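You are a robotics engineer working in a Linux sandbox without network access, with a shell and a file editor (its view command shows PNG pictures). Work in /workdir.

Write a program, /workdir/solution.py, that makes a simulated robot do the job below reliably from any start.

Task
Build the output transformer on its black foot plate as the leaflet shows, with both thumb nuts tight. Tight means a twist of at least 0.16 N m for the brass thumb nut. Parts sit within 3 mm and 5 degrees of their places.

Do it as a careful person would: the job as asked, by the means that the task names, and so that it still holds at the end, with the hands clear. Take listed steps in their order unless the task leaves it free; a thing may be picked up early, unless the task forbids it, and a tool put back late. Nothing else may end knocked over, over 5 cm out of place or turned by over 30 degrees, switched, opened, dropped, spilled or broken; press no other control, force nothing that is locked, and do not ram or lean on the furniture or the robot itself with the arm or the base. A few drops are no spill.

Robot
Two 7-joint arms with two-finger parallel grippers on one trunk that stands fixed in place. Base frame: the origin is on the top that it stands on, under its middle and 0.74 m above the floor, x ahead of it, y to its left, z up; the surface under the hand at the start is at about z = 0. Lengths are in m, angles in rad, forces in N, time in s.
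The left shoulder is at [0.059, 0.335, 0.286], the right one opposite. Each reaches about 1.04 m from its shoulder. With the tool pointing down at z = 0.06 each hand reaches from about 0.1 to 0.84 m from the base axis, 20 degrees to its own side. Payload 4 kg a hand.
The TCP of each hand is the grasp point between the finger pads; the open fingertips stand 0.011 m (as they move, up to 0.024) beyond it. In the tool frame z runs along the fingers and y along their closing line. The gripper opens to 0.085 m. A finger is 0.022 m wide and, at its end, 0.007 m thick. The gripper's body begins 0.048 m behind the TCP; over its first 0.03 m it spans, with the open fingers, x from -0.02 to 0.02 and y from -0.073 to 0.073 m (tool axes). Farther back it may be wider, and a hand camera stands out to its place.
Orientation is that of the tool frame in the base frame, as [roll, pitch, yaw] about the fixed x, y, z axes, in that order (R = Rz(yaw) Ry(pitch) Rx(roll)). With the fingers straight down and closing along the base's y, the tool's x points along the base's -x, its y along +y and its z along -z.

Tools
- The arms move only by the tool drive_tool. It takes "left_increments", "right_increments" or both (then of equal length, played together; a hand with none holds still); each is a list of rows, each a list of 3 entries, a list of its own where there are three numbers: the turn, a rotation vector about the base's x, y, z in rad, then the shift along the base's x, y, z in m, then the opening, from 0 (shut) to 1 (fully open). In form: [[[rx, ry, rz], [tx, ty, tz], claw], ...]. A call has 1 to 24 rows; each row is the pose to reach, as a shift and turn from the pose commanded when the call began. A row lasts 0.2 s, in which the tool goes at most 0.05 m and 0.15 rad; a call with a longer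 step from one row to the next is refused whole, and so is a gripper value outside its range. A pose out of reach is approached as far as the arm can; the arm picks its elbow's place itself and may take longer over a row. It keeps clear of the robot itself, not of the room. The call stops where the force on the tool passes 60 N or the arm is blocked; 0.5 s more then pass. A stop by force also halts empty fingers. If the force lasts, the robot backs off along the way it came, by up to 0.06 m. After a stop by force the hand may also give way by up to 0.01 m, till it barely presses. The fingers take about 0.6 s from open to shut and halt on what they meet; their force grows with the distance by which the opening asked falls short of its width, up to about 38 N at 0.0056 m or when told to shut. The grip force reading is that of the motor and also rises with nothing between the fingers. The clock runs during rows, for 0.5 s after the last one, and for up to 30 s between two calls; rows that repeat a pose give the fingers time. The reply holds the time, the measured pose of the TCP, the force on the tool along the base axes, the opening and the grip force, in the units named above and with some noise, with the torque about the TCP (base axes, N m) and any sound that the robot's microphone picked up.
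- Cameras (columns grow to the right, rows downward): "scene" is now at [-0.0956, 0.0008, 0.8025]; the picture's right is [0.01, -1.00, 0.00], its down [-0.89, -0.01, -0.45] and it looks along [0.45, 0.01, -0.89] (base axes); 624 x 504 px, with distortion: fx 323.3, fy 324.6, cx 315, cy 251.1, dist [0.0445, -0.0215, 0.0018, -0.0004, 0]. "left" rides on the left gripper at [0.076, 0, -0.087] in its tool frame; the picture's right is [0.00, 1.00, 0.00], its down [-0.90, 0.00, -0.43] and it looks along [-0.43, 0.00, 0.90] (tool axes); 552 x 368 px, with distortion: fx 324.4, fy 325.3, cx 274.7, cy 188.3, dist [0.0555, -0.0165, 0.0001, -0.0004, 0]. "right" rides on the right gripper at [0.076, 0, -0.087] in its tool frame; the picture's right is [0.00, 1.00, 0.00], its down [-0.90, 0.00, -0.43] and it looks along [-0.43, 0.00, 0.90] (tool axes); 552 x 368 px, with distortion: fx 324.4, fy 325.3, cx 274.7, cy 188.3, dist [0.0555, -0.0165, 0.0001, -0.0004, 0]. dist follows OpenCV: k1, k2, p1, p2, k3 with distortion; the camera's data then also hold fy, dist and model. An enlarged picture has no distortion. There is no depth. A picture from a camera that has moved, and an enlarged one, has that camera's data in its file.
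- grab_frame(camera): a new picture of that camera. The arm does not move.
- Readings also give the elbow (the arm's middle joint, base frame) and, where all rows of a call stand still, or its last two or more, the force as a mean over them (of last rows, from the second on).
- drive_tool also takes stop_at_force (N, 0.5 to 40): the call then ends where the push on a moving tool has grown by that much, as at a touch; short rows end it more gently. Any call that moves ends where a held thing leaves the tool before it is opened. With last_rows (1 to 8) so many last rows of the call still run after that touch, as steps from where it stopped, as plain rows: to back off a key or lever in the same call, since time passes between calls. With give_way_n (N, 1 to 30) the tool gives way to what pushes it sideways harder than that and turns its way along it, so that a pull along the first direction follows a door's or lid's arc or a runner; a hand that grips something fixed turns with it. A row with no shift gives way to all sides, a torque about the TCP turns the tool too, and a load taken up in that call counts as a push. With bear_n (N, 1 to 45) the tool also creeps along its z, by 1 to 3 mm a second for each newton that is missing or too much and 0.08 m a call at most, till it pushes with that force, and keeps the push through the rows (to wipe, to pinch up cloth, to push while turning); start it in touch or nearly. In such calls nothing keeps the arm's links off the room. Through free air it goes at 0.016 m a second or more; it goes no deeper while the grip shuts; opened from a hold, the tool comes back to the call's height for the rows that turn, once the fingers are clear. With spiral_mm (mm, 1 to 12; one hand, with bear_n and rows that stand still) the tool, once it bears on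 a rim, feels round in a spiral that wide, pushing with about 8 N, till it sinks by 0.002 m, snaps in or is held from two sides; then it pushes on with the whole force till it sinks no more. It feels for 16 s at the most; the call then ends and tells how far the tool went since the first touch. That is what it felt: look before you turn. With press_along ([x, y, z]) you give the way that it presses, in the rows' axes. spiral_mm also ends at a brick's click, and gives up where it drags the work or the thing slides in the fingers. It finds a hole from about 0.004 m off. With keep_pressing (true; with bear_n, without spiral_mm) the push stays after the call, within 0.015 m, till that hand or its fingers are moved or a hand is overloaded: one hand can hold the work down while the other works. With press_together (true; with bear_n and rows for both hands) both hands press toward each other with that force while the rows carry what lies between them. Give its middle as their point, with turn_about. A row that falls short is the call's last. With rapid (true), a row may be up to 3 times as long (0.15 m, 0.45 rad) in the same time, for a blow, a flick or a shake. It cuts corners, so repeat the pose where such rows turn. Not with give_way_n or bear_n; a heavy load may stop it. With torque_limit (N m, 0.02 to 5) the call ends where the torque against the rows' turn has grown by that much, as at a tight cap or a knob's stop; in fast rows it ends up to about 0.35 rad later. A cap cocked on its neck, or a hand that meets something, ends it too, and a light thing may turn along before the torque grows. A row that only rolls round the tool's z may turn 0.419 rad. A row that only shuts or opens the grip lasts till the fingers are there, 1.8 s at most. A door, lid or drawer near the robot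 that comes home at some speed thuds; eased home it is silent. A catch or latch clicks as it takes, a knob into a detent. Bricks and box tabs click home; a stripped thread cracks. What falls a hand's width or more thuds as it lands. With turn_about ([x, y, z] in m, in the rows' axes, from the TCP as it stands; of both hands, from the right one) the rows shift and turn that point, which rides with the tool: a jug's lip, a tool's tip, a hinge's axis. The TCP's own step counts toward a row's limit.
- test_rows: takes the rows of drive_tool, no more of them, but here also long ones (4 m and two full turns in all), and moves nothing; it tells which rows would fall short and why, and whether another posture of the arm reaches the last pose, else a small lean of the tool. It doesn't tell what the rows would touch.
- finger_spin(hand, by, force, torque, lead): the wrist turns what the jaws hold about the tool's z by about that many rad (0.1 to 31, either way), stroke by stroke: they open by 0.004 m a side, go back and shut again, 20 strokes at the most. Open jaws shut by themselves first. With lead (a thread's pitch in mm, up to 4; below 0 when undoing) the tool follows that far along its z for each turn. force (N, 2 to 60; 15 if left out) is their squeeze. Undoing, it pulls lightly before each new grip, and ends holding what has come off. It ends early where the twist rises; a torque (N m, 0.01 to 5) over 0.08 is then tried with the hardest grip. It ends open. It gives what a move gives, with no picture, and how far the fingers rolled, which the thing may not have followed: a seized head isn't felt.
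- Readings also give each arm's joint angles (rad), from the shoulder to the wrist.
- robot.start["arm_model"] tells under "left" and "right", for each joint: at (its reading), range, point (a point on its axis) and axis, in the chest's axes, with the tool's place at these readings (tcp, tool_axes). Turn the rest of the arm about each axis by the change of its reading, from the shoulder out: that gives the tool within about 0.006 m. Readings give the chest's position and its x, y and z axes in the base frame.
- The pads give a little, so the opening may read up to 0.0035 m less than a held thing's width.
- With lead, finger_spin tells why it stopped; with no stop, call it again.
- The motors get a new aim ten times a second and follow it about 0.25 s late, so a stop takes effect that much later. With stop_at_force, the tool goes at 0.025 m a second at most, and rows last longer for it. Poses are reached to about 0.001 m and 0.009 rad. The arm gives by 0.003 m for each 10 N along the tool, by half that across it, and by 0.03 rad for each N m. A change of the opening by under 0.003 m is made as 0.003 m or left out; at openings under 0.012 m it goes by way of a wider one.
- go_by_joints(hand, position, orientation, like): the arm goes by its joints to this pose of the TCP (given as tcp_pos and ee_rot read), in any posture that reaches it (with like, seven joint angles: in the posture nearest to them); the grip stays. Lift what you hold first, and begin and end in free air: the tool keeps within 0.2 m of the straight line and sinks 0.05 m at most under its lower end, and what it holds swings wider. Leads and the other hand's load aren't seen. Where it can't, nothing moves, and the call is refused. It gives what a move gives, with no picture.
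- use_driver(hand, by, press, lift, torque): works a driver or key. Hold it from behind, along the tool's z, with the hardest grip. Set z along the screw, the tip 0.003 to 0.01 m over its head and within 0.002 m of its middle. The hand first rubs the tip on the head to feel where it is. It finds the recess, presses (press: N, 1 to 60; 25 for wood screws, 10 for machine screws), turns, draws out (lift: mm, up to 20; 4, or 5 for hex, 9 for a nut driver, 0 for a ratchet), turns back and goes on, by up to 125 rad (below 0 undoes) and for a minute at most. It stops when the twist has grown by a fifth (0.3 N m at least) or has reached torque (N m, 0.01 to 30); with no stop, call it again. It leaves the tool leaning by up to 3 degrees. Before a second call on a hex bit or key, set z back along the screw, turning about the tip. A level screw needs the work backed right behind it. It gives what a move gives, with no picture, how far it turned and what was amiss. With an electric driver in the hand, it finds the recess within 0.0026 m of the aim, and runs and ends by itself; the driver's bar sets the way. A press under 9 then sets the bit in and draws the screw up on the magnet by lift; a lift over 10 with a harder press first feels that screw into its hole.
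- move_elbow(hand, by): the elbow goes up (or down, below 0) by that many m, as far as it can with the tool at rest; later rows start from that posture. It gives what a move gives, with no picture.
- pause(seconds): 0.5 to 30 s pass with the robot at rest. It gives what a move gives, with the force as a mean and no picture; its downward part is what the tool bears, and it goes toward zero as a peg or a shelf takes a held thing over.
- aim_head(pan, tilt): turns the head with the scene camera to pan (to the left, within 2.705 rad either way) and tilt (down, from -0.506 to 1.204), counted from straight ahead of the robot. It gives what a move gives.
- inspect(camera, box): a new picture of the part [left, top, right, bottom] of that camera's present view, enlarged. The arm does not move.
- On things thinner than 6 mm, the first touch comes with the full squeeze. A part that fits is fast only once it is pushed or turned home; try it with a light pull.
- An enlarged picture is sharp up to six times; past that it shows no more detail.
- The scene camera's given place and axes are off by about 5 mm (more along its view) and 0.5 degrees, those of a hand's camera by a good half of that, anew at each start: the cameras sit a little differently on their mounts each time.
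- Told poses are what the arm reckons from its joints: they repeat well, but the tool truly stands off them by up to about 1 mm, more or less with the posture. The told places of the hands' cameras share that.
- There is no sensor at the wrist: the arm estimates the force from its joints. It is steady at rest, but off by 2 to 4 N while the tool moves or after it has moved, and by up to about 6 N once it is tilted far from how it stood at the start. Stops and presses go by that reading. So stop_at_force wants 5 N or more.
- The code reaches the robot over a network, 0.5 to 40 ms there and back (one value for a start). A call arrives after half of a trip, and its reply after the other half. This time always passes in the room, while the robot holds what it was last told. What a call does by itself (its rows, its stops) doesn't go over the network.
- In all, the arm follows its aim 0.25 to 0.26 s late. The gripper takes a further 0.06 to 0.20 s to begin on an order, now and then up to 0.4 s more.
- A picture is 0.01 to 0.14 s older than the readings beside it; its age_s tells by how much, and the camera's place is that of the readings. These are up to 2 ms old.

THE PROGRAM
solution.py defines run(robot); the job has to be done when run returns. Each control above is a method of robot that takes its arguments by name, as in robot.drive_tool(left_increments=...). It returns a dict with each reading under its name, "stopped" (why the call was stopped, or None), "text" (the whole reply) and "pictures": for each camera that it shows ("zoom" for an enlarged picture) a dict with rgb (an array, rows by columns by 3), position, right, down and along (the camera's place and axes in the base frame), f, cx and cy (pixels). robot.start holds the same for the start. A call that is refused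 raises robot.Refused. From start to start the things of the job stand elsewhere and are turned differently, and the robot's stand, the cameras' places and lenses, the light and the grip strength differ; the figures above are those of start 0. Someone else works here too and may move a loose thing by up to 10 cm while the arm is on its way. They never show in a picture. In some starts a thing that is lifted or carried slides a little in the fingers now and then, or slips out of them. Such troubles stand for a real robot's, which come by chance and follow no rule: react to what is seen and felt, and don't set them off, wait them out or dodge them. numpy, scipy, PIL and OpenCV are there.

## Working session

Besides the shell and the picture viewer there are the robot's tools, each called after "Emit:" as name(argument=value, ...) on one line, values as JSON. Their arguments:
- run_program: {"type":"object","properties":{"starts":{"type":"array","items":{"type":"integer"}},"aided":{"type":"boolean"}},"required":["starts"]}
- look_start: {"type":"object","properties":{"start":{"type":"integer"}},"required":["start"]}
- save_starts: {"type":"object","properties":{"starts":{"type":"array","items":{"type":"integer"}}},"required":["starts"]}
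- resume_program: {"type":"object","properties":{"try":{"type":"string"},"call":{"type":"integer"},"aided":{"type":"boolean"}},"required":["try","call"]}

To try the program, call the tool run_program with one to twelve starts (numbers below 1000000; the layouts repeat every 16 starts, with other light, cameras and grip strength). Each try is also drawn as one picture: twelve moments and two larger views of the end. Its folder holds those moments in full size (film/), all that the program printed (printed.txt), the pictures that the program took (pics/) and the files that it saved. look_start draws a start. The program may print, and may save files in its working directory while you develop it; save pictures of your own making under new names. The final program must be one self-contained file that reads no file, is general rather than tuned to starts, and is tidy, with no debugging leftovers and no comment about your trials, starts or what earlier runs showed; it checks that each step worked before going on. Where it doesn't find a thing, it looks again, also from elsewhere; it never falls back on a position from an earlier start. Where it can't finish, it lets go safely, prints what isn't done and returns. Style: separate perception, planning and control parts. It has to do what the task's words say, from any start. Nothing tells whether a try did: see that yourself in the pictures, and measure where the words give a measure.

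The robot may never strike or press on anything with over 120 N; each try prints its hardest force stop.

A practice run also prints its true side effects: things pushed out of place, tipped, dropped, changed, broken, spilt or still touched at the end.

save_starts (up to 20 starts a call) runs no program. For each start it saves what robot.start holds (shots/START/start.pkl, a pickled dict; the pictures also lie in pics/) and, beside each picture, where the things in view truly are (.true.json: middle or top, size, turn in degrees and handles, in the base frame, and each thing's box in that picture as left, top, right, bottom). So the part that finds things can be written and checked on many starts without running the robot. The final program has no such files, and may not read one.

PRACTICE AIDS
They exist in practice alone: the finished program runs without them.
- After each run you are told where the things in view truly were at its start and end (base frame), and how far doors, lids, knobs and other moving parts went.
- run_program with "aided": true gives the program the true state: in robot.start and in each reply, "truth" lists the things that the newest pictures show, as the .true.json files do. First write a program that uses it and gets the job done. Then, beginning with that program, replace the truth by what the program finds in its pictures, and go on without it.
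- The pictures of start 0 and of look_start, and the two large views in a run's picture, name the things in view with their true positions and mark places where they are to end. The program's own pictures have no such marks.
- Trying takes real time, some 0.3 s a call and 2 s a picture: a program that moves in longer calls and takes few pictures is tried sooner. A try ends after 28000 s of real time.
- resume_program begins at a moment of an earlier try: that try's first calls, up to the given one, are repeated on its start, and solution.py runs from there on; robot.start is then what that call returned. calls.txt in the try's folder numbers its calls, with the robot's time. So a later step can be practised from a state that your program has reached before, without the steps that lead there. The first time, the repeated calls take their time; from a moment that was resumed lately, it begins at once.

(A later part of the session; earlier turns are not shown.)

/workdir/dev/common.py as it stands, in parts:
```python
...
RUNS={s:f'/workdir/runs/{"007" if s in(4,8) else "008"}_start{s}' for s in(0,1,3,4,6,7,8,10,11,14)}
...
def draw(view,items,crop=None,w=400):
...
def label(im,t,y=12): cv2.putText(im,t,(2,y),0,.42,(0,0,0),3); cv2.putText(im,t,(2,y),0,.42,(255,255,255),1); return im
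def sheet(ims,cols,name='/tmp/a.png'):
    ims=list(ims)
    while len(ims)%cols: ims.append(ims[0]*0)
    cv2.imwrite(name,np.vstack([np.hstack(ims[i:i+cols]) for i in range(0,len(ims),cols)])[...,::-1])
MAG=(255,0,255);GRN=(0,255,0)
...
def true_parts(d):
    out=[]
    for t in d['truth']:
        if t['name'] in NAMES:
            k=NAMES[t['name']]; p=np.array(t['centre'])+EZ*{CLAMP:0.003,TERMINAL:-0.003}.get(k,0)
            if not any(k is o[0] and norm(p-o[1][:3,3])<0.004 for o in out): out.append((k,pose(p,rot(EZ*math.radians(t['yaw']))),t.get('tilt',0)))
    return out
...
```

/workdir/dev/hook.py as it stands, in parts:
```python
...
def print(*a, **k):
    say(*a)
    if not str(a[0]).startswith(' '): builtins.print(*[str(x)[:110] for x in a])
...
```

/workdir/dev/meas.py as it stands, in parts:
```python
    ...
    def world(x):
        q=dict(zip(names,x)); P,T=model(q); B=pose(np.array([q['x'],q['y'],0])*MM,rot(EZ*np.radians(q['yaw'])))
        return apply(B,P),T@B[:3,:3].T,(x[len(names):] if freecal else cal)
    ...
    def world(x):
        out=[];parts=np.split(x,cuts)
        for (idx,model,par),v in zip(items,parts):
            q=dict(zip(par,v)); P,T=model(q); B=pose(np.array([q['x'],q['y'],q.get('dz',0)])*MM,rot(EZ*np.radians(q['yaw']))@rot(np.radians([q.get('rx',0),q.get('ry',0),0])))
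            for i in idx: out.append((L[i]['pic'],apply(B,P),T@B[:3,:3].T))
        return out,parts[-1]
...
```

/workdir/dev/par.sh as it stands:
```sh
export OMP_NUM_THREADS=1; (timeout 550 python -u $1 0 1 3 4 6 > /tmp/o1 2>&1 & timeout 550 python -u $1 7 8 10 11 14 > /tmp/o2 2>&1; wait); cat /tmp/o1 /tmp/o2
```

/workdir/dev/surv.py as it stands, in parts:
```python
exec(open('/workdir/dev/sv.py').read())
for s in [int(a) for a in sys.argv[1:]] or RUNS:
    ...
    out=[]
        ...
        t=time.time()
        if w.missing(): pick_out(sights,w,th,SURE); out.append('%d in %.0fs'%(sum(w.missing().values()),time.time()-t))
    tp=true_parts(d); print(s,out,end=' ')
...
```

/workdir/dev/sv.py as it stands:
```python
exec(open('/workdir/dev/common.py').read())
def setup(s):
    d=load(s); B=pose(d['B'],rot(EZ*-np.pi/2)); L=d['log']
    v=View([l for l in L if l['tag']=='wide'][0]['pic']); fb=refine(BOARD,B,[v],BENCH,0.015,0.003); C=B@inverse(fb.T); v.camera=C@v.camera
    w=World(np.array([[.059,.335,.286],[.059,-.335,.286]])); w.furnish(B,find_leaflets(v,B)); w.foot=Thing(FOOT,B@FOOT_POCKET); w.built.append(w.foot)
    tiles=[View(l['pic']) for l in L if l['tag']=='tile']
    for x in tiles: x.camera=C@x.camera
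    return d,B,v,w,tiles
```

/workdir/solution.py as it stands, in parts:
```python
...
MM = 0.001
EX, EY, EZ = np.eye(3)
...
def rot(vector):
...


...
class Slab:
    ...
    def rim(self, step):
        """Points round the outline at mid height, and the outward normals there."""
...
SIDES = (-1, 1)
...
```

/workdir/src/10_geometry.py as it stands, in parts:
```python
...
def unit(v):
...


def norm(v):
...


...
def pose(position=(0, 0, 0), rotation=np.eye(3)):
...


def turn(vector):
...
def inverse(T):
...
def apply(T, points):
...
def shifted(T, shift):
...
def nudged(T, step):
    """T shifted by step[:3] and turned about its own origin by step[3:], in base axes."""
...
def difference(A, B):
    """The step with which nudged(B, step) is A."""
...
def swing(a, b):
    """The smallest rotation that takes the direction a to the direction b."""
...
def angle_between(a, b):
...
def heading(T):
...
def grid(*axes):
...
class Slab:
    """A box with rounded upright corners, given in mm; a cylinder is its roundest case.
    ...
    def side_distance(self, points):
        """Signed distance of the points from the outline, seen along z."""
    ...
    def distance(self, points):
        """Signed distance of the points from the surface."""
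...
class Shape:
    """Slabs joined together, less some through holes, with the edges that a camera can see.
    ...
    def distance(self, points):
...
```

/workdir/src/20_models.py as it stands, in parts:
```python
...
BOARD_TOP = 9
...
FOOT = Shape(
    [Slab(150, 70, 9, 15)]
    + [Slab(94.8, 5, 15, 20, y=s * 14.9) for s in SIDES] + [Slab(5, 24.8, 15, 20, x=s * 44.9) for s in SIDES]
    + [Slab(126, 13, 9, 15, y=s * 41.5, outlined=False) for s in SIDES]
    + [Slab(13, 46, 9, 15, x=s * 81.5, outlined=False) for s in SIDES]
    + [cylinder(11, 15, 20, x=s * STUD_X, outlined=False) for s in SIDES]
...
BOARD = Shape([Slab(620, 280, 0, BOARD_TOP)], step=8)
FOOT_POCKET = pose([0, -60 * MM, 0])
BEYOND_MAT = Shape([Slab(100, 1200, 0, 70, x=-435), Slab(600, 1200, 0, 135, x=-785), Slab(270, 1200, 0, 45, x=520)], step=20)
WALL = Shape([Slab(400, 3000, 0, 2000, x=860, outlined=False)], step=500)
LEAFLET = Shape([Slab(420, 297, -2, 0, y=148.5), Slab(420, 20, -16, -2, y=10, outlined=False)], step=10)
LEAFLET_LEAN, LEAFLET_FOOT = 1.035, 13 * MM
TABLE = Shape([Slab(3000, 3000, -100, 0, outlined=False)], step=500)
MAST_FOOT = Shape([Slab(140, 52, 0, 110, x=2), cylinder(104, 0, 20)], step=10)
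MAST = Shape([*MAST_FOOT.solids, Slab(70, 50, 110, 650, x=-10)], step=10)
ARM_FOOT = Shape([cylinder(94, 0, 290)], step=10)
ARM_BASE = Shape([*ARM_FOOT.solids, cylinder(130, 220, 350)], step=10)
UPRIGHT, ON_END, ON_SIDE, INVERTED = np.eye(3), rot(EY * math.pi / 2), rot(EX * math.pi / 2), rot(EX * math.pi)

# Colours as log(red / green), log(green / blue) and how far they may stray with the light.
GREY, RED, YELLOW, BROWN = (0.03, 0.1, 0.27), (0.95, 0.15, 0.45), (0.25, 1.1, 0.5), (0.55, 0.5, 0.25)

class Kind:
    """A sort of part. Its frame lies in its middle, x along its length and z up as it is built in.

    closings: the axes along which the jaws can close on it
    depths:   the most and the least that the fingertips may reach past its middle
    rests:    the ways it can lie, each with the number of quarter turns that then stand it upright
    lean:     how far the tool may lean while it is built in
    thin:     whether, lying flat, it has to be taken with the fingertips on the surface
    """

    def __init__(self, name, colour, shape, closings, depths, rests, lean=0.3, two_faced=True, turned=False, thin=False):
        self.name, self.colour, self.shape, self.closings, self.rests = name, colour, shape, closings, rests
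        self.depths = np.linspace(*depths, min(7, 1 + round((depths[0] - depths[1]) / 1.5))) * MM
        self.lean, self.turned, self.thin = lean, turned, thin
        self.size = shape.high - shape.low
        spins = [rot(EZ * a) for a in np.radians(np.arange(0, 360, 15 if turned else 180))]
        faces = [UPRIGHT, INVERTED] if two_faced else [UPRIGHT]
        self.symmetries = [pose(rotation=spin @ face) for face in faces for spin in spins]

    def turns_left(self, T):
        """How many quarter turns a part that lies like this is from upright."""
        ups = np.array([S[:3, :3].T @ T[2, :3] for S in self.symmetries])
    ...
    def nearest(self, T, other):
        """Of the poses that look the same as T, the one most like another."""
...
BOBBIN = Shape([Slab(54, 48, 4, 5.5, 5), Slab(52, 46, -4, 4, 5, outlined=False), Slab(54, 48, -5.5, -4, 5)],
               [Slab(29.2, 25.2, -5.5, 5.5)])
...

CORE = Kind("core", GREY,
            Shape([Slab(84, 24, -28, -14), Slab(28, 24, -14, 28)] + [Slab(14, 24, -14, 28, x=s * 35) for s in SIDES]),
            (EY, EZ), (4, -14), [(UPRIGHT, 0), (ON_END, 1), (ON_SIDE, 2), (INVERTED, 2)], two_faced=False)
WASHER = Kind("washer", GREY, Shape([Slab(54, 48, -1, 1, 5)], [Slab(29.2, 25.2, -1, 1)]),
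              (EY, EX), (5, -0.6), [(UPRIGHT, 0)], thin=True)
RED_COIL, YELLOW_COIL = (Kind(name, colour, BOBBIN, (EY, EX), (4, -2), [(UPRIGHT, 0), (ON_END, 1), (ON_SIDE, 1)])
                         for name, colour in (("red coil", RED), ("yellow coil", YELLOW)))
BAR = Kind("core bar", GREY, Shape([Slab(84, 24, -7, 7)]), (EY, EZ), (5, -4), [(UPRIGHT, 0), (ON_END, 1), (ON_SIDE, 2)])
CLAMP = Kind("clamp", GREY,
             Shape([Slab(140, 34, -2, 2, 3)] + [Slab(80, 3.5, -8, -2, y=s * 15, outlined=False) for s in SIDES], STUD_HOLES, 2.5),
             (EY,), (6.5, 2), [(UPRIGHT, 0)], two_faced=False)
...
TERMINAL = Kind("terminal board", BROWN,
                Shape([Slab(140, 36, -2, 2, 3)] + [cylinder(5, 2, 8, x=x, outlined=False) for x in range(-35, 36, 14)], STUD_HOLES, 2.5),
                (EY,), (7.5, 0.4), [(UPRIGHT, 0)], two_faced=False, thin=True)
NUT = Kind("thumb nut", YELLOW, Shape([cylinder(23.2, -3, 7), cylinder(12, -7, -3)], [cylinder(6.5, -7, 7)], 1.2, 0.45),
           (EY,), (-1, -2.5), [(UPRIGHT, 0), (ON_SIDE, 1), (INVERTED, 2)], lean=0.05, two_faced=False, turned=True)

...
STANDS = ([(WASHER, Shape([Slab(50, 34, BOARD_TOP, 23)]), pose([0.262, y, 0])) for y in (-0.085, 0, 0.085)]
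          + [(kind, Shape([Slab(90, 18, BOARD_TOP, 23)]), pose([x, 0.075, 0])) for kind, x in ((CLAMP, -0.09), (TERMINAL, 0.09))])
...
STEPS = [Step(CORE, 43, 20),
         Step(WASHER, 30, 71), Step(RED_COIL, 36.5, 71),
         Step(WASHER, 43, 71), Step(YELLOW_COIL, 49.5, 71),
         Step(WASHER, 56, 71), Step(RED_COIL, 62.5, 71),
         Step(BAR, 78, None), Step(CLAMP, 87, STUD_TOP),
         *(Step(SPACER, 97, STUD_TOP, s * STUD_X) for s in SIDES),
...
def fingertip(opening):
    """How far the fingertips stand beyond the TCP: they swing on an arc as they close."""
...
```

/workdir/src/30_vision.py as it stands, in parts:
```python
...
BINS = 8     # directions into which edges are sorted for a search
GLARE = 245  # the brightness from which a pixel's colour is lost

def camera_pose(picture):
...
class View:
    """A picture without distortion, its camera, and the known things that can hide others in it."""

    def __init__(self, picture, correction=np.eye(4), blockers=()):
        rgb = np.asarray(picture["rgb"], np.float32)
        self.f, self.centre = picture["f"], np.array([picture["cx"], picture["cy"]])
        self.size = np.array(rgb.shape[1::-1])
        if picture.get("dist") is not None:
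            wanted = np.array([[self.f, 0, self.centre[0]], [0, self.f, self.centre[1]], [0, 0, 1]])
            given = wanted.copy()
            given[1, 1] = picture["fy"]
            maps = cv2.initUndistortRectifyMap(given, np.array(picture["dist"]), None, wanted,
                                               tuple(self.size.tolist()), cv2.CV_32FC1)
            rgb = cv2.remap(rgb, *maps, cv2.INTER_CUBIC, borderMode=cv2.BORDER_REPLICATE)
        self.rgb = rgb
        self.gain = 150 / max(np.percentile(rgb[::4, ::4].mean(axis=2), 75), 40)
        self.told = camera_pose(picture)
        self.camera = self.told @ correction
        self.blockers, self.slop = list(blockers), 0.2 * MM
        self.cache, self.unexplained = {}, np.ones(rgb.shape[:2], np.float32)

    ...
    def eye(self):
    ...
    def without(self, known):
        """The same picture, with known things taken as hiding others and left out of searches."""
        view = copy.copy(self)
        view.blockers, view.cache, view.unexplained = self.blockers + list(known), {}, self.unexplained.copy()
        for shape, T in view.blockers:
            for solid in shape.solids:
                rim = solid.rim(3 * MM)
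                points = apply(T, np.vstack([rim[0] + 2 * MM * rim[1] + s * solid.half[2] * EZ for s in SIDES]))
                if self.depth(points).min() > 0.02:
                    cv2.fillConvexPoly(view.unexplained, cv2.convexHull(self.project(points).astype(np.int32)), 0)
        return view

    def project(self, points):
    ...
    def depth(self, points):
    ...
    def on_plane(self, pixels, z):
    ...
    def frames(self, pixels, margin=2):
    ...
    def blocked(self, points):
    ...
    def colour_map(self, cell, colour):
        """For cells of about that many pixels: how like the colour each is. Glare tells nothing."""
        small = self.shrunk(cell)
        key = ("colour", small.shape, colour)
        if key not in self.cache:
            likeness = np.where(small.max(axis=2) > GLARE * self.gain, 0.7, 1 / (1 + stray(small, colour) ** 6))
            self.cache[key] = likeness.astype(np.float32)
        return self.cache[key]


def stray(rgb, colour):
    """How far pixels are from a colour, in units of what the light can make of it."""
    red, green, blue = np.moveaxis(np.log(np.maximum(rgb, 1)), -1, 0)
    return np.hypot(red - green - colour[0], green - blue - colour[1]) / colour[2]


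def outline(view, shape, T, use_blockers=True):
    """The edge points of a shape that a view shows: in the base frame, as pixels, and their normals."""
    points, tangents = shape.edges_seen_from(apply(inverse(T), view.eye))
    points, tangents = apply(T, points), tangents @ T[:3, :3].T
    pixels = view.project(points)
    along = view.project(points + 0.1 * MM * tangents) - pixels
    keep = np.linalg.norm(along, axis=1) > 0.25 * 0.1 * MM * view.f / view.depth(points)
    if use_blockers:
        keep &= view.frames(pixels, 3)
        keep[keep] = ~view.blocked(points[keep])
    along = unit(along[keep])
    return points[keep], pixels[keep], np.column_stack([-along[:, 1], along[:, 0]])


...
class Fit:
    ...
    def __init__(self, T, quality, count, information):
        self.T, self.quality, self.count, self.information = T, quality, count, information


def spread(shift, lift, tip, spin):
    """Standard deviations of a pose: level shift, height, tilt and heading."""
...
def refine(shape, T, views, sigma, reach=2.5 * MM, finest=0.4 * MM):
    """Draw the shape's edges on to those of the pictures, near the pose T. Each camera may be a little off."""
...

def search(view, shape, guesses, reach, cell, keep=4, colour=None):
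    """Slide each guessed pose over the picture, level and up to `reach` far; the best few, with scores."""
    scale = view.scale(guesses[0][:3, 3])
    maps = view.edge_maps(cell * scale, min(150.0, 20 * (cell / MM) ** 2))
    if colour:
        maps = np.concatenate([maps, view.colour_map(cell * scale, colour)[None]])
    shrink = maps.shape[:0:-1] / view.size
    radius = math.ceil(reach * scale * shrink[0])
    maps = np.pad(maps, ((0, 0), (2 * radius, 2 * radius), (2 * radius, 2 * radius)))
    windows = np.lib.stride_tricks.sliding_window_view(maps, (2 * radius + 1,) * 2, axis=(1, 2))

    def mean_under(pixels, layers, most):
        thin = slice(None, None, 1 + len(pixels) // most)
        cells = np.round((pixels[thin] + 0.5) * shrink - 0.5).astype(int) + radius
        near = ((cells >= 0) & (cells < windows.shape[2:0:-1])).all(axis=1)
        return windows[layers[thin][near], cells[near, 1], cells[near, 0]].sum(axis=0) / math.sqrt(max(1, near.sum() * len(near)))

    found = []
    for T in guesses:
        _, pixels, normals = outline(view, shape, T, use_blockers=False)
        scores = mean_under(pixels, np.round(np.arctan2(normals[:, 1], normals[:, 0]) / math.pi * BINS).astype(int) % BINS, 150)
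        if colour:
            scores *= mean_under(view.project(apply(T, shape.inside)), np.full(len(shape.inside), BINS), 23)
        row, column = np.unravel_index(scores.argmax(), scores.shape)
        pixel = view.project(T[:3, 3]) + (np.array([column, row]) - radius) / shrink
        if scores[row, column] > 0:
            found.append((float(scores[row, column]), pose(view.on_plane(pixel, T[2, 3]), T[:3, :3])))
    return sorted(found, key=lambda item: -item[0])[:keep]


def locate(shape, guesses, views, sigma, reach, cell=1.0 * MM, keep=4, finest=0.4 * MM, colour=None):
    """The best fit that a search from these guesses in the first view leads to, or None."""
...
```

```bash
cd /workdir && python - <<'E'
def sub(p,a,b,n=1):
    s=open(p).read(); assert s.count(a)>=1,(p,a); open(p,'w').write(s.replace(a,b) if n==0 else s.replace(a,b,n))
p='src/20_models.py'
sub(p,'''    thin:     whether, lying flat, it has to be taken with the fingertips on the surface
    """

    def __init__(self, name, colour, shape, closings, depths, rests, lean=0.3, two_faced=True, turned=False, thin=False):
''','''    thin:     whether, lying flat, it has to be taken with the fingertips on the surface
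    clarity:  the share of its edges that a good picture shows
    """

    def __init__(self, name, colour, shape, closings, depths, rests,
                 lean=0.3, two_faced=True, turned=False, thin=False, clarity=0.9):
''')
sub(p,"self.lean, self.turned, self.thin = lean, turned, thin","self.lean, self.turned, self.thin, self.clarity = lean, turned, thin, clarity")
sub(p,'''(Kind(name, colour, BOBBIN, (EY, EX), (4, -2), [(UPRIGHT, 0), (ON_END, 1), (ON_SIDE, 1)])
''','''(Kind(name, colour, BOBBIN, (EY, EX), (4, -2), [(UPRIGHT, 0), (ON_END, 1), (ON_SIDE, 1)], clarity=0.75)
''')
sub(p,"lean=0.05, two_faced=False, turned=True)","\n           lean=0.05, two_faced=False, turned=True, clarity=0.8)")
sub(p,"(INVERTED, 2)], \n","(INVERTED, 2)],\n")
p='src/30_vision.py'
sub(p,"GLARE = 245  # the brightness from which a pixel's colour is lost","GLARE = 150  # how bright the weakest channel of a clipped pixel is when its colour is lost")
sub(p,'''            likeness = np.where(small.max(axis=2) > GLARE * self.gain, 0.7, 1 / (1 + stray(small, colour) ** 6))
''','''            likeness = np.where(glaring(small / self.gain), 0.7, 1 / (1 + stray(small, colour) ** 6))
''')
sub(p,'''def stray(rgb, colour):''','''def glaring(rgb):
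    return (rgb.max(axis=-1) > 245) & (rgb.min(axis=-1) > GLARE)


def stray(rgb, colour):''')
sub(p,'''    return sorted(found, key=lambda item: -item[0])[:keep]
''','''    best = []
    for score, T in sorted(found, key=lambda item: -item[0]):
        if len(best) < keep and all(norm(difference(T, other) * np.repeat([1, shape.reach], 3)) > apart for _, other in best):
            best.append((score, T))
    return best
''')
sub(p,'''def search(view, shape, guesses, reach, cell, keep=4, colour=None):
    """Slide each guessed pose over the picture, level and up to `reach` far; the best few, with scores."""
''','''def search(view, shape, guesses, reach, cell, keep=4, colour=None, apart=0.0):
    """Slide each guessed pose over the picture, level and up to `reach` far; the best few that lie apart, with scores."""
''')
E
cat > src/35_world.py <<'E'


# ======================================================================================
# Perception: where the parts are
# ======================================================================================

LOOSE = spread(0.01, 0.006, 0.15, 0.2)
HELD = np.array([4 * MM, 1.2 * MM, 2 * MM, 0.015, 0.1, 0.015])
SURE, LIKELY, POSSIBLE = 0.88, 0.72, 0.55  # grades of merit


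class Thing:
    """Something with a place, and the room to be left round it."""

    def __init__(self, shape, T, margin=0.0):
        self.shape, self.T, self.margin = shape, T, margin


class Part(Thing):
    def __init__(self, kind, T):
        super().__init__(kind.shape, T, 1.5 * MM)
        self.kind, self.failed_grips = kind, []


class World:
    """What has been seen of the bench. The foot plate comes first among the things that are built."""

    def __init__(self, shoulders):
        self.table, self.mast = Thing(TABLE, pose()), Thing(MAST, pose(), 0.015)
        self.bases = [Thing(ARM_BASE, pose(shoulder * [1, 1, 0]), 0.015) for shoulder in shoulders]
        self.board = self.foot = self.clutter = None
        self.surfaces, self.furniture = [self.table], [self.mast]
        self.leaflets, self.stands, self.loose, self.built = [], [], [], []

    def furnish(self, board, leaflets):
        self.board, self.clutter = Thing(BOARD, board), Thing(BEYOND_MAT, board)
        self.surfaces = [self.table, self.board]
        self.stands = [Thing(shape, board @ T) for _, shape, T in STANDS]
        self.leaflets = [Thing(LEAFLET, T, 4 * MM) for T in leaflets]
        self.furniture = [self.mast, self.clutter, Thing(WALL, board, 0.02), *self.leaflets]

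    def things(self, besides=None):
        everything = self.surfaces + self.furniture + self.bases + self.stands + self.built + self.loose
        return [thing for thing in everything if thing is not besides]

    def blockers(self, besides=None):
        """The shapes that can hide something from a camera."""
        movable = [(thing.shape, thing.T) for thing in self.built + self.loose + self.leaflets if thing is not besides]
        return movable + [(MAST_FOOT, self.mast.T)] + [(ARM_FOOT, base.T) for base in self.bases]

    def missing(self):
        """How many parts of each kind are neither built in nor known to lie anywhere."""
        known = collections.Counter(part.kind for part in self.built[1:] + self.loose)
        return collections.Counter(step.kind for step in STEPS) - known

    def past_board(self, point):
        """How far a point lies beyond the board's rim (negative on the board), and the way outward there."""
        local = apply(inverse(self.board.T), point)
        beyond = np.abs(local[:2]) - BOARD.high[:2]
        axis = int(beyond.argmax())
        return float(beyond[axis]), self.board.T[:3, axis] * math.copysign(1, local[axis])

    def ground(self, point):
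        """The height of the board or the table under a point."""
        return BOARD_TOP * MM if self.past_board(point)[0] < 0 else 0.0

    def floor(self, point):
        """The height of the uppermost fixed surface under a point."""
        tops = [thing.T[2, 3] + solid.centre[2] + solid.half[2] * thing.T[2, 2] for thing in self.stands + self.built
                for solid in thing.shape.solids if solid.side_distance(apply(inverse(thing.T), point)) < 0]
        return max(tops, default=self.ground(point))

    def rest(self, kind, R, point):
        """The pose of a part that lies over a point. On a stand, the clamp's lips hang down beside it."""
        floor = self.floor(point)
        if kind is CLAMP and R[2, 2] > 0.9 and floor > self.ground(point):
            return pose([*point[:2], floor + CLAMP.shape.high[2]], R)
        return lying(kind, R, point, floor)


@functools.cache
def attitudes(kind, thoroughness):
    """Orientations to look for: 0 upright, 1 every way in which the part can lie level, 2 any way at all."""
    rests = [rest for rest, _ in kind.rests[:None if thoroughness else 1]]
    if thoroughness and kind in (CLAMP, TERMINAL):
        rests.append(INVERTED)
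    step = np.clip(4.5 * MM / kind.shape.reach, 0.06, 0.3) * (1.5 if thoroughness == 2 else 1)
    if thoroughness == 2:
        ups = unit(grid(*[[-1, -0.4, 0, 0.4, 1]] * 3))
        rests = [swing(up + 1e-6 * EX, EZ) for up in ups if norm(up) > 0.5]
    found = []
    for rest in rests:
        alike = np.array([rest @ S[:3, :3] for S in kind.symmetries])
        if all((alike[:, 2] @ other[2]).max() < 0.95 for other, _ in found):
            period = 2 * math.pi / (np.abs(alike[:, 2] - rest[2]).max(axis=1) < 0.01).sum()
            found.append((rest, np.arange(0, period, step) if period > 1 else [0.0]))
    return [rot(EZ * spin) @ rest for rest, spins in found for spin in spins]


def lying(kind, R, point, floor):
    return pose([*point[:2], floor + kind.height(R)], R)


def resting_poses(kind, point, world):
    """Ways in which a part with its middle over that point can lie: level, or aslant on the board's rim."""
    beyond, outward = world.past_board(point)
    poses = []
    for R in attitudes(kind, 1):
        reach = float((kind.shape.skin @ R.T @ outward).max())
        poses.append(world.rest(kind, R, point))
        if abs(beyond) < reach:
            poses.append(lying(kind, R, point, BOARD_TOP * MM - world.ground(point)))
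        if -0.01 < beyond < reach + 0.01:
            for run in (1.8 * reach, 1.0 * reach):
                slope = math.asin(min(BOARD_TOP * MM / run, 0.8))
                poses.append(lying(kind, rot(np.cross(EZ, outward) * slope) @ R, point, 0))
    return poses


def share_shown(shape, T, view):
    """The share of a shape's edges that are within the picture and not behind anything known."""
    return len(outline(view, shape, T)[0]) / max(1, len(outline(view, shape, T, use_blockers=False)[0]))


def merit(kind, fit, view):
    """About 1 for a right fit; less where few edges bear it out, little of the part shows or its colour is wrong."""
    points = apply(fit.T, kind.shape.inside)
    colours = view.colours(points[~view.blocked(points)])
    colours = colours[~glaring(colours)]
    wrong = stray(np.median(colours, axis=0), kind.colour) - 1 if len(colours) > 0.1 * len(points) else 0.0
    return fit.quality / kind.clarity * min(1.0, share_shown(kind.shape, fit.T, view) / 0.6) - 0.5 * max(0.0, wrong)


def levelled(kind, fit, views, world):
    """The fit again with the part lying level, if the pictures allow that."""
    up = fit.T[2, :3]
    axis = np.eye(3)[np.abs(up).argmax()]
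    if kind.turned and not axis[2]:
        axis = unit(up * [1, 1, 0])
    R = swing(fit.T[:3, :3] @ axis * np.sign(axis @ up), EZ) @ fit.T[:3, :3]
    if angle_between(R[2], up) > 0.05 + 1.5 * MM / kind.shape.reach:
        return fit
    height = world.rest(kind, R, fit.T[:3, 3])[2, 3]
    if abs(height - fit.T[2, 3]) < 0.025 * views[0].depth(fit.T[:3, 3]):
        level, lift = pose(views[0].on_plane(views[0].project(fit.T[:3, 3]), height), R), 0.7 * MM
    else:
        level, lift = pose(fit.T[:3, 3], R), 6 * MM
    again = refine(kind.shape, level, views, spread(5 * MM, lift, 0.003, 0.1), 1.5 * MM)
    return again if again.quality > fit.quality - 0.06 else fit


def follow(kind, T, views, world, reach=0.015):
    """Find a part near where it was last seen; the newest picture comes first. None if it isn't there."""
    best, best_merit = None, POSSIBLE
    for guesses in (lambda: [nudged(T, np.r_[0, 0, 0, EZ * a]) for a in (0, -0.1, 0.1)],
                    lambda: resting_poses(kind, T[:3, 3], world),
                    lambda: [pose(T[:3, 3], R) for R in attitudes(kind, 2)]):
        fit = locate(kind.shape, guesses(), views, LOOSE, reach, keep=5, colour=kind.colour)
        worth = 0 if fit is None else merit(kind, fit, views[0])
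        if worth > best_merit:
            best, best_merit = fit, worth + 0.03
        if best_merit > SURE and not kind.turned:
            break
    if best is None or best_merit < LIKELY:
        return None
    best = levelled(kind, best, views, world)
    best.T = kind.nearest(best.T, T)
    return best


def find_in_hand(kind, expected, views):
    """Find a held part in pictures reckoned in the tool's frame. It may have slid or swung between the pads."""
    best = refine(kind.shape, expected, views, HELD, 2.0 * MM)
    if best.quality < 0.7:
        pivot = pose(EZ * (fingertip(kind.size[1]) - 4 * MM))
        guesses = [shifted(pivot @ turn(EY * a) @ inverse(pivot) @ expected, EZ * z * MM)
                   for a in np.radians(np.arange(-48, 49, 4)) for z in (-3, 0, 3, 6, 10)]
        other = locate(kind.shape, guesses, views, HELD, 0.012, keep=6)
        best = other if other is not None and other.quality > best.quality + 0.03 else best
    return best


def fit_against(part, base, views):
    """Fit a part with each camera set right by a known thing beside it, which makes heights exact."""
    settled = []
    for view in views:
        view = copy.copy(view)
        seen = refine(base.shape, base.T, [view.without([(part.shape, part.T)])], spread(3 * MM, 0.01 * MM, 1e-4, 0.01))
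        view.camera, view.slop = shifted(view.camera, base.T[:3, 3] - seen.T[:3, 3]), 0.02 * MM
        settled.append(view)
    guesses = [shifted(part.T, EZ * z * MM) for z in (-3, 0, 3, 6)]
    return locate(part.shape, guesses, settled, spread(2 * MM, 5 * MM, 0.03, 0.02), 5 * MM)
E
cat > src/37_survey.py <<'E'


# ======================================================================================
# Perception: searching the bench
# ======================================================================================

BENCH = spread(0.02, 0.02, 0.02, 0.05)


def find_board(view):
    places = grid(np.arange(0.2, 0.56, 0.07), np.arange(-0.35, 0.36, 0.07), np.arange(-0.3, 0.31, 0.05) - math.pi / 2)
    fit = locate(BOARD, [pose([x, y, 0], rot(EZ * a)) for x, y, a in places], [view],
                 spread(0.02, 0.006, 0.01, 0.05), 0.04, 0.006, 10, 0.003)
    return on_table(fit.T) if fit is not None and fit.quality > 0.5 else None


def on_table(T):
    return pose(T[:3, 3] * [1, 1, 0], rot(EZ * heading(T)))


def find_leaflets(view, board):
    """The leaflets that lean behind the board and beside it."""
    fits = []
    for x in np.arange(-0.75, 0.2, 0.15):
        guesses = [board @ pose([x, 0.16, LEAFLET_FOOT], rot(EZ * a) @ rot(EX * LEAFLET_LEAN))
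                   for a in np.arange(-0.3, 0.31, 0.03)]
        fits.append(locate(LEAFLET, guesses, [view], np.array([0.02, 0.02, 0.002, 0.01, 0.01, 0.05]), 0.09, 0.006, 2, 0.003))
    found = []
    for fit in sorted(filter(None, fits), key=lambda fit: -fit.quality):
        if fit.quality > 0.6 and all(norm(fit.T[:3, 3] - T[:3, 3]) > 0.35 for T in found):
            found.append(fit.T)
    return found


def find_foot(view, expected, reach):
    guesses = [nudged(expected, np.r_[EZ * z, EZ * a]) for z in (-0.006, 0, 0.006) for a in (-0.025, 0, 0.025)]
    fit = locate(FOOT, guesses, [view], BENCH, reach, keep=3, finest=0.5 * MM)
    return fit if fit is not None and fit.quality > 0.5 else None


class Patch:
    """A level rectangle of the bench, given by its frame and half its sides."""

    def __init__(self, T, half):
        self.T, self.half = T, np.array(half)
        self.middle = T[:3, 3]
        self.corners = apply(T, grid(SIDES, SIDES, [0]) * [*half, 0])

    def split(self, columns, rows):
        half = self.half / [columns, rows]
        middles = (2 * grid(range(columns), range(rows)) + 1) * half - self.half
        return [Patch(self.T @ pose([x, y, 0]), half) for x, y in middles]

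    def holds(self, point):
        return bool((np.abs(apply(inverse(self.T), point)[:2]) <= self.half).all())


def leads(kind, sights, world, thoroughness):
    """Poses at which a part may lie, each with the view that suggests it: on its stand, then the likeliest first."""
    cell, found = np.clip(kind.shape.reach / 16, 1.2 * MM, 2.5 * MM), []
    stands = [world.board.T @ T for owner, _, T in STANDS if owner is kind]
    for view, windows in sights:
        for window in windows:
            ground = np.mean([world.ground(corner) for corner in window.corners])
            guesses = [lying(kind, R, window.middle, ground) for R in attitudes(kind, thoroughness)]
            scored = search(view, kind.shape, guesses, window.half.max() + 0.008, cell, 3, kind.colour, 0.4 * kind.shape.reach)
            for T in (T for T in stands if window.holds(T[:3, 3])):
                on_stand = search(view, kind.shape, [world.rest(kind, T[:3, :3], T[:3, 3])], 0.008, cell, 1, kind.colour)
                scored += [(score + 1, P) for score, P in on_stand]
            found += [(score, T, view) for score, T in scored]
    for _, T, view in sorted(found, key=lambda lead: -lead[0]):
        height = world.rest(kind, T[:3, :3], T[:3, 3])[2, 3]
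        yield pose(view.on_plane(view.project(T[:3, 3]), height), T[:3, :3]), view


def pick_out(sights, world, thoroughness, least, decoys):
    """Add missing parts of at least that merit to the world, from views given with the windows to search in them."""
    sights = [(view.without(world.blockers()), windows) for view, windows in sights]
    doubtful = []
    for kind in sorted(world.missing(), key=lambda kind: kind.colour is GREY):
        tried = []
        for T, view in leads(kind, sights, world, thoroughness if not kind.turned else 2 * bool(thoroughness)):
            if not world.missing()[kind] or len(tried) == 24:
                break
            if sum(norm(T[:3, 3] - place) < kind.size[1] / 2 for place in tried) >= 3 or taken(Part(kind, T), world.loose, 0.4):
                continue
            tried.append(T[:3, 3])
            fit = levelled(kind, refine(kind.shape, T, [view], spread(0.01, 0.003, 0.15, 0.2), 4 * MM), [view], world)
            part, worth = Part(kind, fit.T), merit(kind, fit, view)
            if worth > least and not taken(part, [decoy for decoy in decoys if decoy.kind is kind], 0.5):
                doubtful.append((worth, part))
                if worth > SURE and not taken(part, world.built + world.loose):
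                    world.loose.append(part)
    for _, part in sorted(doubtful, key=lambda item: -item[0]):
        if world.missing()[part.kind] and not taken(part, world.built + world.loose):
            world.loose.append(part)


def taken(part, others, share=0.15):
    """Whether a part would have to lie inside one of the others by that share of its bulk, or in its very place."""
    return any((other.shape.distance(apply(inverse(other.T) @ part.T, part.shape.inside)) < 0).mean() > share
               or (other.shape is part.shape and norm(part.T[:3, 3] - other.T[:3, 3]) < max(part.kind.size[2] / 2, 4 * MM))
               for other in others)


def forget_moved(views, world):
    """Drop those loose parts from the world that the views ought to show and don't."""
    for part in list(world.loose):
        shown = [view.without(world.blockers(part)) for view in views if view.frames(view.project(part.T[:3, 3]), 20)]
        view = max(shown, key=lambda view: share_shown(part.shape, part.T, view), default=None)
        if view is not None and share_shown(part.shape, part.T, view) > 0.8:
            fit = locate(part.shape, [part.T], [view], LOOSE, 0.008, 1.5 * MM, colour=part.kind.colour)
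            if fit is None or merit(part.kind, fit, view) < POSSIBLE:
                world.loose.remove(part)
E
sed -i 's/pick_out(sights,w,th,SURE)/pick_out(sights,w,th,(SURE,LIKELY)[th],[])/; s/ + w.fixtures()//' dev/surv.py; bash dev/par.sh dev/surv.py
```

```text
0 ['1 in 13s', '0 in 4s'] | OFF red coil [319. 264.   7.] 6mm tilt 14/14 | OFF core bar [162. -57.   8.] 7mm tilt 9/12 
1 ['2 in 14s', '0 in 2s'] | OFF thumb nut [207.  68.   7.] 7mm tilt 8/47 | OFF core bar [227.   6.  18.] 227mm tilt 12/0 | miss core bar [105. 197.   7.] 0 
3 ['1 in 13s', '1 in 5s'] | miss red coil [202. 448.  11.] 12 
4 ['1 in 14s', '1 in 5s'] | miss red coil [150. 484.   6.] 0 
6 ['2 in 13s', '0 in 6s'] | OFF yellow coil [406. 424.   6.] 7mm tilt 11/11 | OFF terminal board [431.   4.  30.] 6mm tilt 180/0 
7 ['1 in 14s', '0 in 13s'] 
8 ['4 in 14s', '2 in 14s'] | OFF spacer [180. 145.  16.] 278mm tilt 110/0 | miss yellow coil [459. 477.  12.] 16 | miss spacer [457. 163.   8.] 0 | miss red coil [175. 519.  12.] 10 
10 ['1 in 14s', '1 in 3s'] | OFF thumb nut [ 97. -33.   8.] 3mm tilt 14/0 | miss core bar [367. 554.   7.] 0 
11 ['1 in 12s', '0 in 2s'] 
14 ['2 in 13s', '0 in 9s'] 
```

```bash
cd /workdir && cat > /tmp/n.py <<'E'
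exec(open('/workdir/dev/sv.py').read())
ims=[]
for s,x,y in [(1,105,197),(8,459,477),(8,457,163),(10,367,554)]:
    d,B,v,w,tiles=setup(s)
    k,T,tilt=min(true_parts(d),key=lambda p:norm(p[1][:2,3]*1e3-[x,y]))
    tiles=[t.without(w.blockers()) for t in tiles]
    wins=Patch(B@pose([0,-.075,0]),(.42,.345)).split(9,6); sights=[(x,[]) for x in tiles]
    for win in wins:
        i=np.argmin([np.abs((x.project(win.middle)-x.size/2)/x.size).max() for x in tiles]); sights[i][1].append(win)
    L=list(leads(k,sights,w,0))
    near=[i for i,(P,_) in enumerate(L) if norm(P[:2,3]-T[:2,3])<0.012]; print(s,k.name,near)
    for i in near[:1]+[0,1,2,3,4][:6-len(near[:1])]:
        P,t=L[i]; f=levelled(k, refine(k.shape, P, [t], spread(0.01, 0.003, 0.15, 0.2), 4 * MM), [t], w)
        im=draw(t,[(k.shape,f.T,MAG),(k.shape,P,GRN)],2.0,260); label(im,'%d #%d q%.2f m%.2f'%(s,i,f.quality,merit(k,f,t))); ims.append(im)
    if not near:
        t=min(tiles,key=lambda t:np.abs((t.project(T[:3,3])-t.size/2)/t.size).max()); ims.append(draw(t,[(k.shape,T,GRN)],3.0,260))
sheet(ims,6)
E
python /tmp/n.py
```

```text
1 core bar [2, 119]
8 yellow coil [0, 1, 2, 3, 4, 5, 6, 9, 10, 14]
8 spacer [0, 1, 2, 47]
10 core bar [26, 80]
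```

View /tmp/a.png

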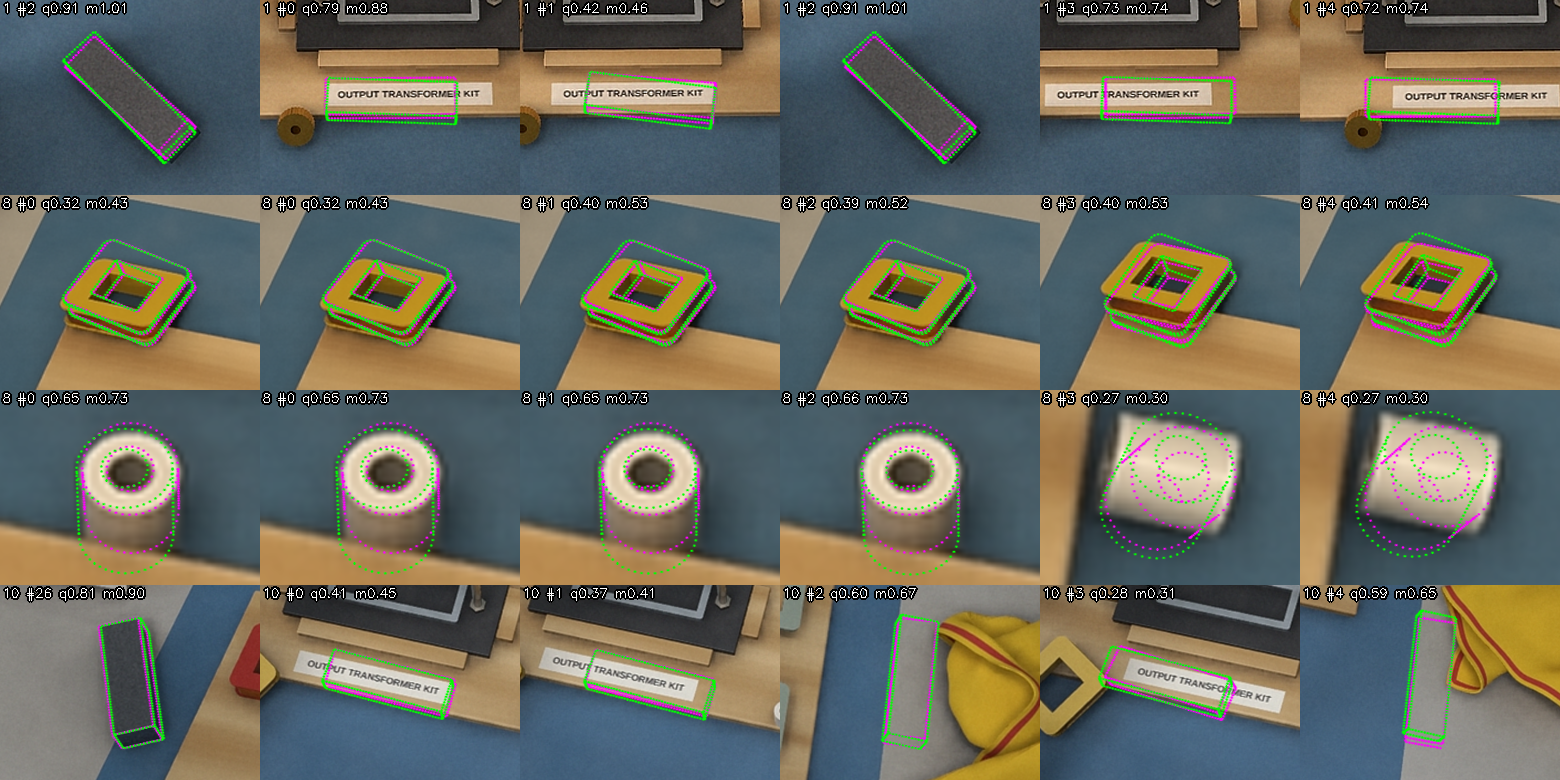

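```bash
cd /workdir && cat > /tmp/n.py <<'E'
exec(open('/workdir/dev/sv.py').read())
st=collections.defaultdict(list)
for s in RUNS:
    d,B,v,w,tiles=setup(s)
    hands=[View(l['pic']) for l in d['log'] if l['tag'] in('calw','overw')]
    for tag,vs in(('scene',tiles),('hand',hands)):
        for k,T,tilt in true_parts(d):
            if tilt>3: continue
            for t in vs:
                if share_shown(k.shape,T,t)>0.95:
                    f=locate(k.shape,[T],[t],LOOSE,0.012,1.5*MM,colour=k.colour)
                    if f is None or f.quality<0.75*k.clarity: continue
                    c=t.colours(apply(f.T,k.shape.inside)); c=c[~glaring(c)]
                    if len(c)>10: st[k.name,tag].append((np.median(c.mean(1))*t.gain,np.median(stray(c,k.colour)),np.percentile(stray(c,k.colour),70),f.quality))
for key in sorted(st):
    a=np.array(st[key]); print(key,len(a),'bright',np.percentile(a[:,0],[0,10,50,90,100]).round(),'stray50',np.percentile(a[:,1],[50,90,100]),'70',np.percentile(a[:,2],[50,90,100]),'q',np.percentile(a[:,3],[10,50,90]))
E
python /tmp/n.py
```

```text
('clamp', 'hand') 16 bright [128. 135. 146. 153. 154.] stray50 [0.14 0.38 0.41] 70 [0.17 0.4  0.44] q [0.69 0.72 0.78]
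('clamp', 'scene') 11 bright [118. 119. 123. 130. 131.] stray50 [0.24 0.59 0.6 ] 70 [0.25 0.62 0.62] q [0.84 0.87 0.88]
('core', 'hand') 31 bright [ 52.  58.  78. 127. 161.] stray50 [0.53 0.85 0.98] 70 [0.8  1.03 1.68] q [0.76 0.82 0.89]
('core', 'scene') 8 bright [51. 54. 73. 84. 90.] stray50 [0.49 0.62 0.65] 70 [0.74 1.08 1.29] q [0.84 0.9  0.91]
('core bar', 'hand') 14 bright [ 48.  83.  96. 127. 162.] stray50 [0.41 0.52 0.79] 70 [0.43 0.55 1.16] q [0.82 0.91 0.95]
('core bar', 'scene') 10 bright [68. 69. 77. 87. 98.] stray50 [0.41 0.51 0.67] 70 [0.45 0.54 0.72] q [0.87 0.94 0.96]
('red coil', 'hand') 52 bright [ 73.  85.  94. 123. 144.] stray50 [0.33 0.63 1.39] 70 [0.4  0.72 1.53] q [0.71 0.81 0.92]
('red coil', 'scene') 17 bright [ 73.  77.  85. 105. 109.] stray50 [0.41 0.59 0.62] 70 [0.44 0.63 0.66] q [0.7  0.76 0.85]
('spacer', 'hand') 103 bright [ 76. 108. 142. 196. 266.] stray50 [0.4  0.81 1.22] 70 [0.64 1.16 1.32] q [0.74 0.86 0.98]
('spacer', 'scene') 36 bright [108. 127. 145. 190. 234.] stray50 [0.28 0.43 0.53] 70 [0.51 0.67 0.71] q [0.85 0.93 0.98]
('terminal board', 'hand') 35 bright [55. 60. 64. 71. 72.] stray50 [0.34 0.61 1.11] 70 [0.53 1.17 1.79] q [0.75 0.86 0.92]
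('terminal board', 'scene') 10 bright [57. 58. 60. 62. 62.] stray50 [0.3  0.45 0.48] 70 [0.39 0.54 0.65] q [0.92 0.94 0.96]
('thumb nut', 'hand') 119 bright [ 66.  77.  99. 180. 247.] stray50 [0.28 0.83 1.86] 70 [0.44 1.1  1.95] q [0.74 0.87 0.95]
('thumb nut', 'scene') 35 bright [ 68.  72.  86. 110. 145.] stray50 [0.17 0.32 0.36] 70 [0.23 0.42 0.59] q [0.85 0.9  0.95]
('washer', 'hand') 79 bright [116. 125. 137. 145. 159.] stray50 [0.34 0.55 0.63] 70 [0.38 0.61 0.7 ] q [0.74 0.85 0.92]
('washer', 'scene') 30 bright [123. 131. 139. 148. 149.] stray50 [0.38 0.43 0.44] 70 [0.4  0.45 0.46] q [0.79 0.83 0.88]
('yellow coil', 'hand') 32 bright [127. 139. 154. 172. 179.] stray50 [0.51 0.88 1.18] 70 [0.62 0.94 1.21] q [0.68 0.79 0.89]
('yellow coil', 'scene') 10 bright [122. 131. 141. 160. 162.] stray50 [0.42 0.54 0.64] 70 [0.45 0.62 0.69] q [0.75 0.82 0.86]
```

```bash
cd /workdir && cat > dev/ed.py <<'E'
def sub(p,a,b,n=1):
    p='/workdir/src/'+p if '/' not in p else p
    s=open(p).read(); assert s.count(a)>=1,(p,a); open(p,'w').write(s.replace(a,b) if n==0 else s.replace(a,b,n))
def cut(p,a,b,new):
    "replace from the start of a up to (not including) b"
    p='/workdir/src/'+p if '/' not in p else p
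    s=open(p).read(); i=s.index(a); j=s.index(b,i) if b else len(s); open(p,'w').write(s[:i]+new+s[j:])
E
python - <<'E'
exec(open('/workdir/dev/ed.py').read())
p='20_models.py'
cut(p,"# Colours as log","\n\nclass Kind",'''# A colour's hue is log(red / green) and log(green / blue); its brightness is relative to that of the bench.
Colour = collections.namedtuple("Colour", "hue tolerance darkest brightest")
DARK_GREY, LIGHT_GREY = Colour((0.03, 0.1), 0.27, 0.1, 0.8), Colour((0.03, 0.1), 0.27, 0.55, 3)
RED, YELLOW, BROWN = Colour((0.95, 0.15), 0.45, 0.1, 3), Colour((0.25, 1.1), 0.5, 0.1, 3), Colour((0.55, 0.5), 0.25, 0.1, 0.6)
''')
sub(p,'Kind("core", GREY','Kind("core", DARK_GREY'); sub(p,'Kind("core bar", GREY','Kind("core bar", DARK_GREY'); sub(p,'", GREY','", LIGHT_GREY',0)
sub(p,"FOOT_POCKET =","BOARD_BULK = Shape([Slab(619, 279, 0, BOARD_TOP - 1.5, outlined=False)], step=100)\nFOOT_POCKET =")
p='30_vision.py'
sub(p,'''    """A picture without distortion, its camera, and the known things that can hide others in it."""

    def __init__(self, picture, correction=np.eye(4), blockers=()):''','''    """A picture without distortion, its camera, and the known things that can hide others in it.

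    white: how bright the bench looks to this camera, if the picture itself shows too little of it
    """

    def __init__(self, picture, correction=np.eye(4), blockers=(), white=None):''')
sub(p,"        self.told = camera_pose(picture)\n","        self.white = white or 150 / self.gain\n        self.told = camera_pose(picture)\n")
sub(p,"            for solid in shape.solids:\n                rim =","            for solid in (solid for solid in shape.solids if solid.outlined):\n                rim =")
sub(p,"            likeness = np.where(glaring(small / self.gain), 0.7, 1 / (1 + stray(small, colour) ** 6))\n",
"            rgb = small / self.gain\n            likeness = np.where(glaring(rgb), 0.7, 1 / (1 + stray(rgb, self.white, colour) ** 6))\n")
cut(p,"def stray(rgb, colour):","\n\ndef outline",'''def stray(rgb, white, colour):
    """How far pixels are from a colour, in units of what the light can make of it."""
    red, green, blue = np.moveaxis(np.log(np.maximum(rgb, 1)), -1, 0)
    brightness = np.maximum(rgb.mean(axis=-1), 1) / white
    return np.hypot(np.hypot(red - green - colour.hue[0], green - blue - colour.hue[1]) / colour.tolerance,
                    4 * np.log(brightness / np.clip(brightness, colour.darkest, colour.brightest)))
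''')
sub(p,"        self.T, self.quality, self.count, self.information = T, quality, count, information\n","        self.T, self.quality, self.count, self.information = T, quality, count, information\n        self.merit = None\n")
p='35_world.py'
sub(p,"return movable + [(MAST_FOOT, self.mast.T)] + [(ARM_FOOT, base.T) for base in self.bases]","return movable + [(BOARD_BULK, self.board.T), (MAST_FOOT, self.mast.T)] + [(ARM_FOOT, base.T) for base in self.bases]")
sub(p,"stray(np.median(colours, axis=0), kind.colour) - 1 if","np.median(stray(colours, view.white, kind.colour)) - 1 if")
cut(p,"def follow(","\n\ndef find_in_hand",'''def follow(kind, T, views, world, reach=0.015, thoroughness=2):
    """Find a part near a pose; the newest picture comes first. None if it isn't there."""
    stages = (lambda: [nudged(T, np.r_[0, 0, 0, EZ * a]) for a in (0, -0.1, 0.1)],
              lambda: resting_poses(kind, T[:3, 3], world),
              lambda: [pose(T[:3, 3], R) for R in attitudes(kind, 2)])
    best, to_beat = None, POSSIBLE
    for guesses, keep in zip(stages[:thoroughness + 1], (2, 4, 5)):
        fit = locate(kind.shape, guesses(), views, LOOSE, reach, np.clip(kind.shape.reach / 25, 0.7 * MM, 2 * MM), keep,
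                     colour=kind.colour)
        if fit is not None and merit(kind, fit, views[0]) > to_beat:
            best = fit
            to_beat = merit(kind, fit, views[0]) + 0.03
        if to_beat > SURE and not kind.turned:
            break
    if best is not None:
        best = levelled(kind, best, views, world)
        best.T, best.merit = kind.nearest(best.T, T), merit(kind, best, views[0])
    return best
''')
p='37_survey.py'
cut(p,"    for kind in sorted(world.missing()","    for _, part in sorted(doubtful",'''    for kind in sorted(world.missing(), key=lambda kind: kind.colour in (DARK_GREY, LIGHT_GREY)):
        care = 2 if thoroughness and kind.turned else thoroughness
        tried = [decoy for decoy in decoys if decoy.kind is kind]
        for T, view in leads(kind, sights, world, care if kind.turned else min(care, 1)):
            if not world.missing()[kind] or len(tried) > len(decoys) + (16, 10, 4)[thoroughness]:
                break
            if taken(Part(kind, T), tried + world.loose, 0.5):
                continue
            tried.append(Part(kind, T))
            fit = follow(kind, T, [view], world, 0.008, care)
            if fit is not None and fit.merit > least:
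                part = Part(kind, fit.T)
                doubtful.append((fit.merit, part))
                if fit.merit > SURE and not taken(part, world.built + world.loose):
                    world.loose.append(part)
''')
sub(p,'''            fit = locate(part.shape, [part.T], [view], LOOSE, 0.008, 1.5 * MM, colour=part.kind.colour)
            if fit is None or merit(part.kind, fit, view) < POSSIBLE:
''','''            if follow(part.kind, part.T, [view], world, 0.008, 0) is None:
''')
sub('/workdir/dev/sv.py',"x.camera=C@x.camera","x.camera=C@x.camera; x.white=v.white")
E
bash dev/par.sh dev/surv.py
```

```text
0 ['3 in 16s', '0 in 12s'] | OFF core bar [  25. -360.   42.] 335mm tilt 90/12 | miss core bar [162. -55.  14.] 12 
1 ['2 in 15s', '0 in 3s'] | OFF thumb nut [207.  68.   6.] 7mm tilt 8/47 
3 ['1 in 16s', '0 in 9s'] 
4 ['1 in 14s', '1 in 7s'] | miss red coil [150. 484.   6.] 0 
6 ['2 in 14s', '0 in 8s'] 
7 ['1 in 15s', '0 in 18s'] | OFF core [134.  68.  15.] 3mm tilt 105/90 
8 ['4 in 18s', '1 in 20s'] | OFF spacer [ 380. -130.    4.] 5mm tilt 97/90 | miss red coil [175. 519.  12.] 10 
10 ['0 in 13s'] | OFF red coil [ -7. 422.   1.] 6mm tilt 1/0 | OFF core bar [369. 557.   2.] 6mm tilt 1/0 | OFF spacer [177.  76.  12.] 5mm tilt 2/0 
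11 ['2 in 14s', '0 in 11s'] | OFF red coil [138.  69.  -0.] 6mm tilt 3/0 | OFF thumb nut [ 364. -418.   15.] 247mm tilt 54/21 | miss thumb nut [ 509. -218.    9.] 21 
14 ['2 in 16s', '0 in 13s'] | OFF thumb nut [ 505. -200.   16.] 6mm tilt 53/55 
```

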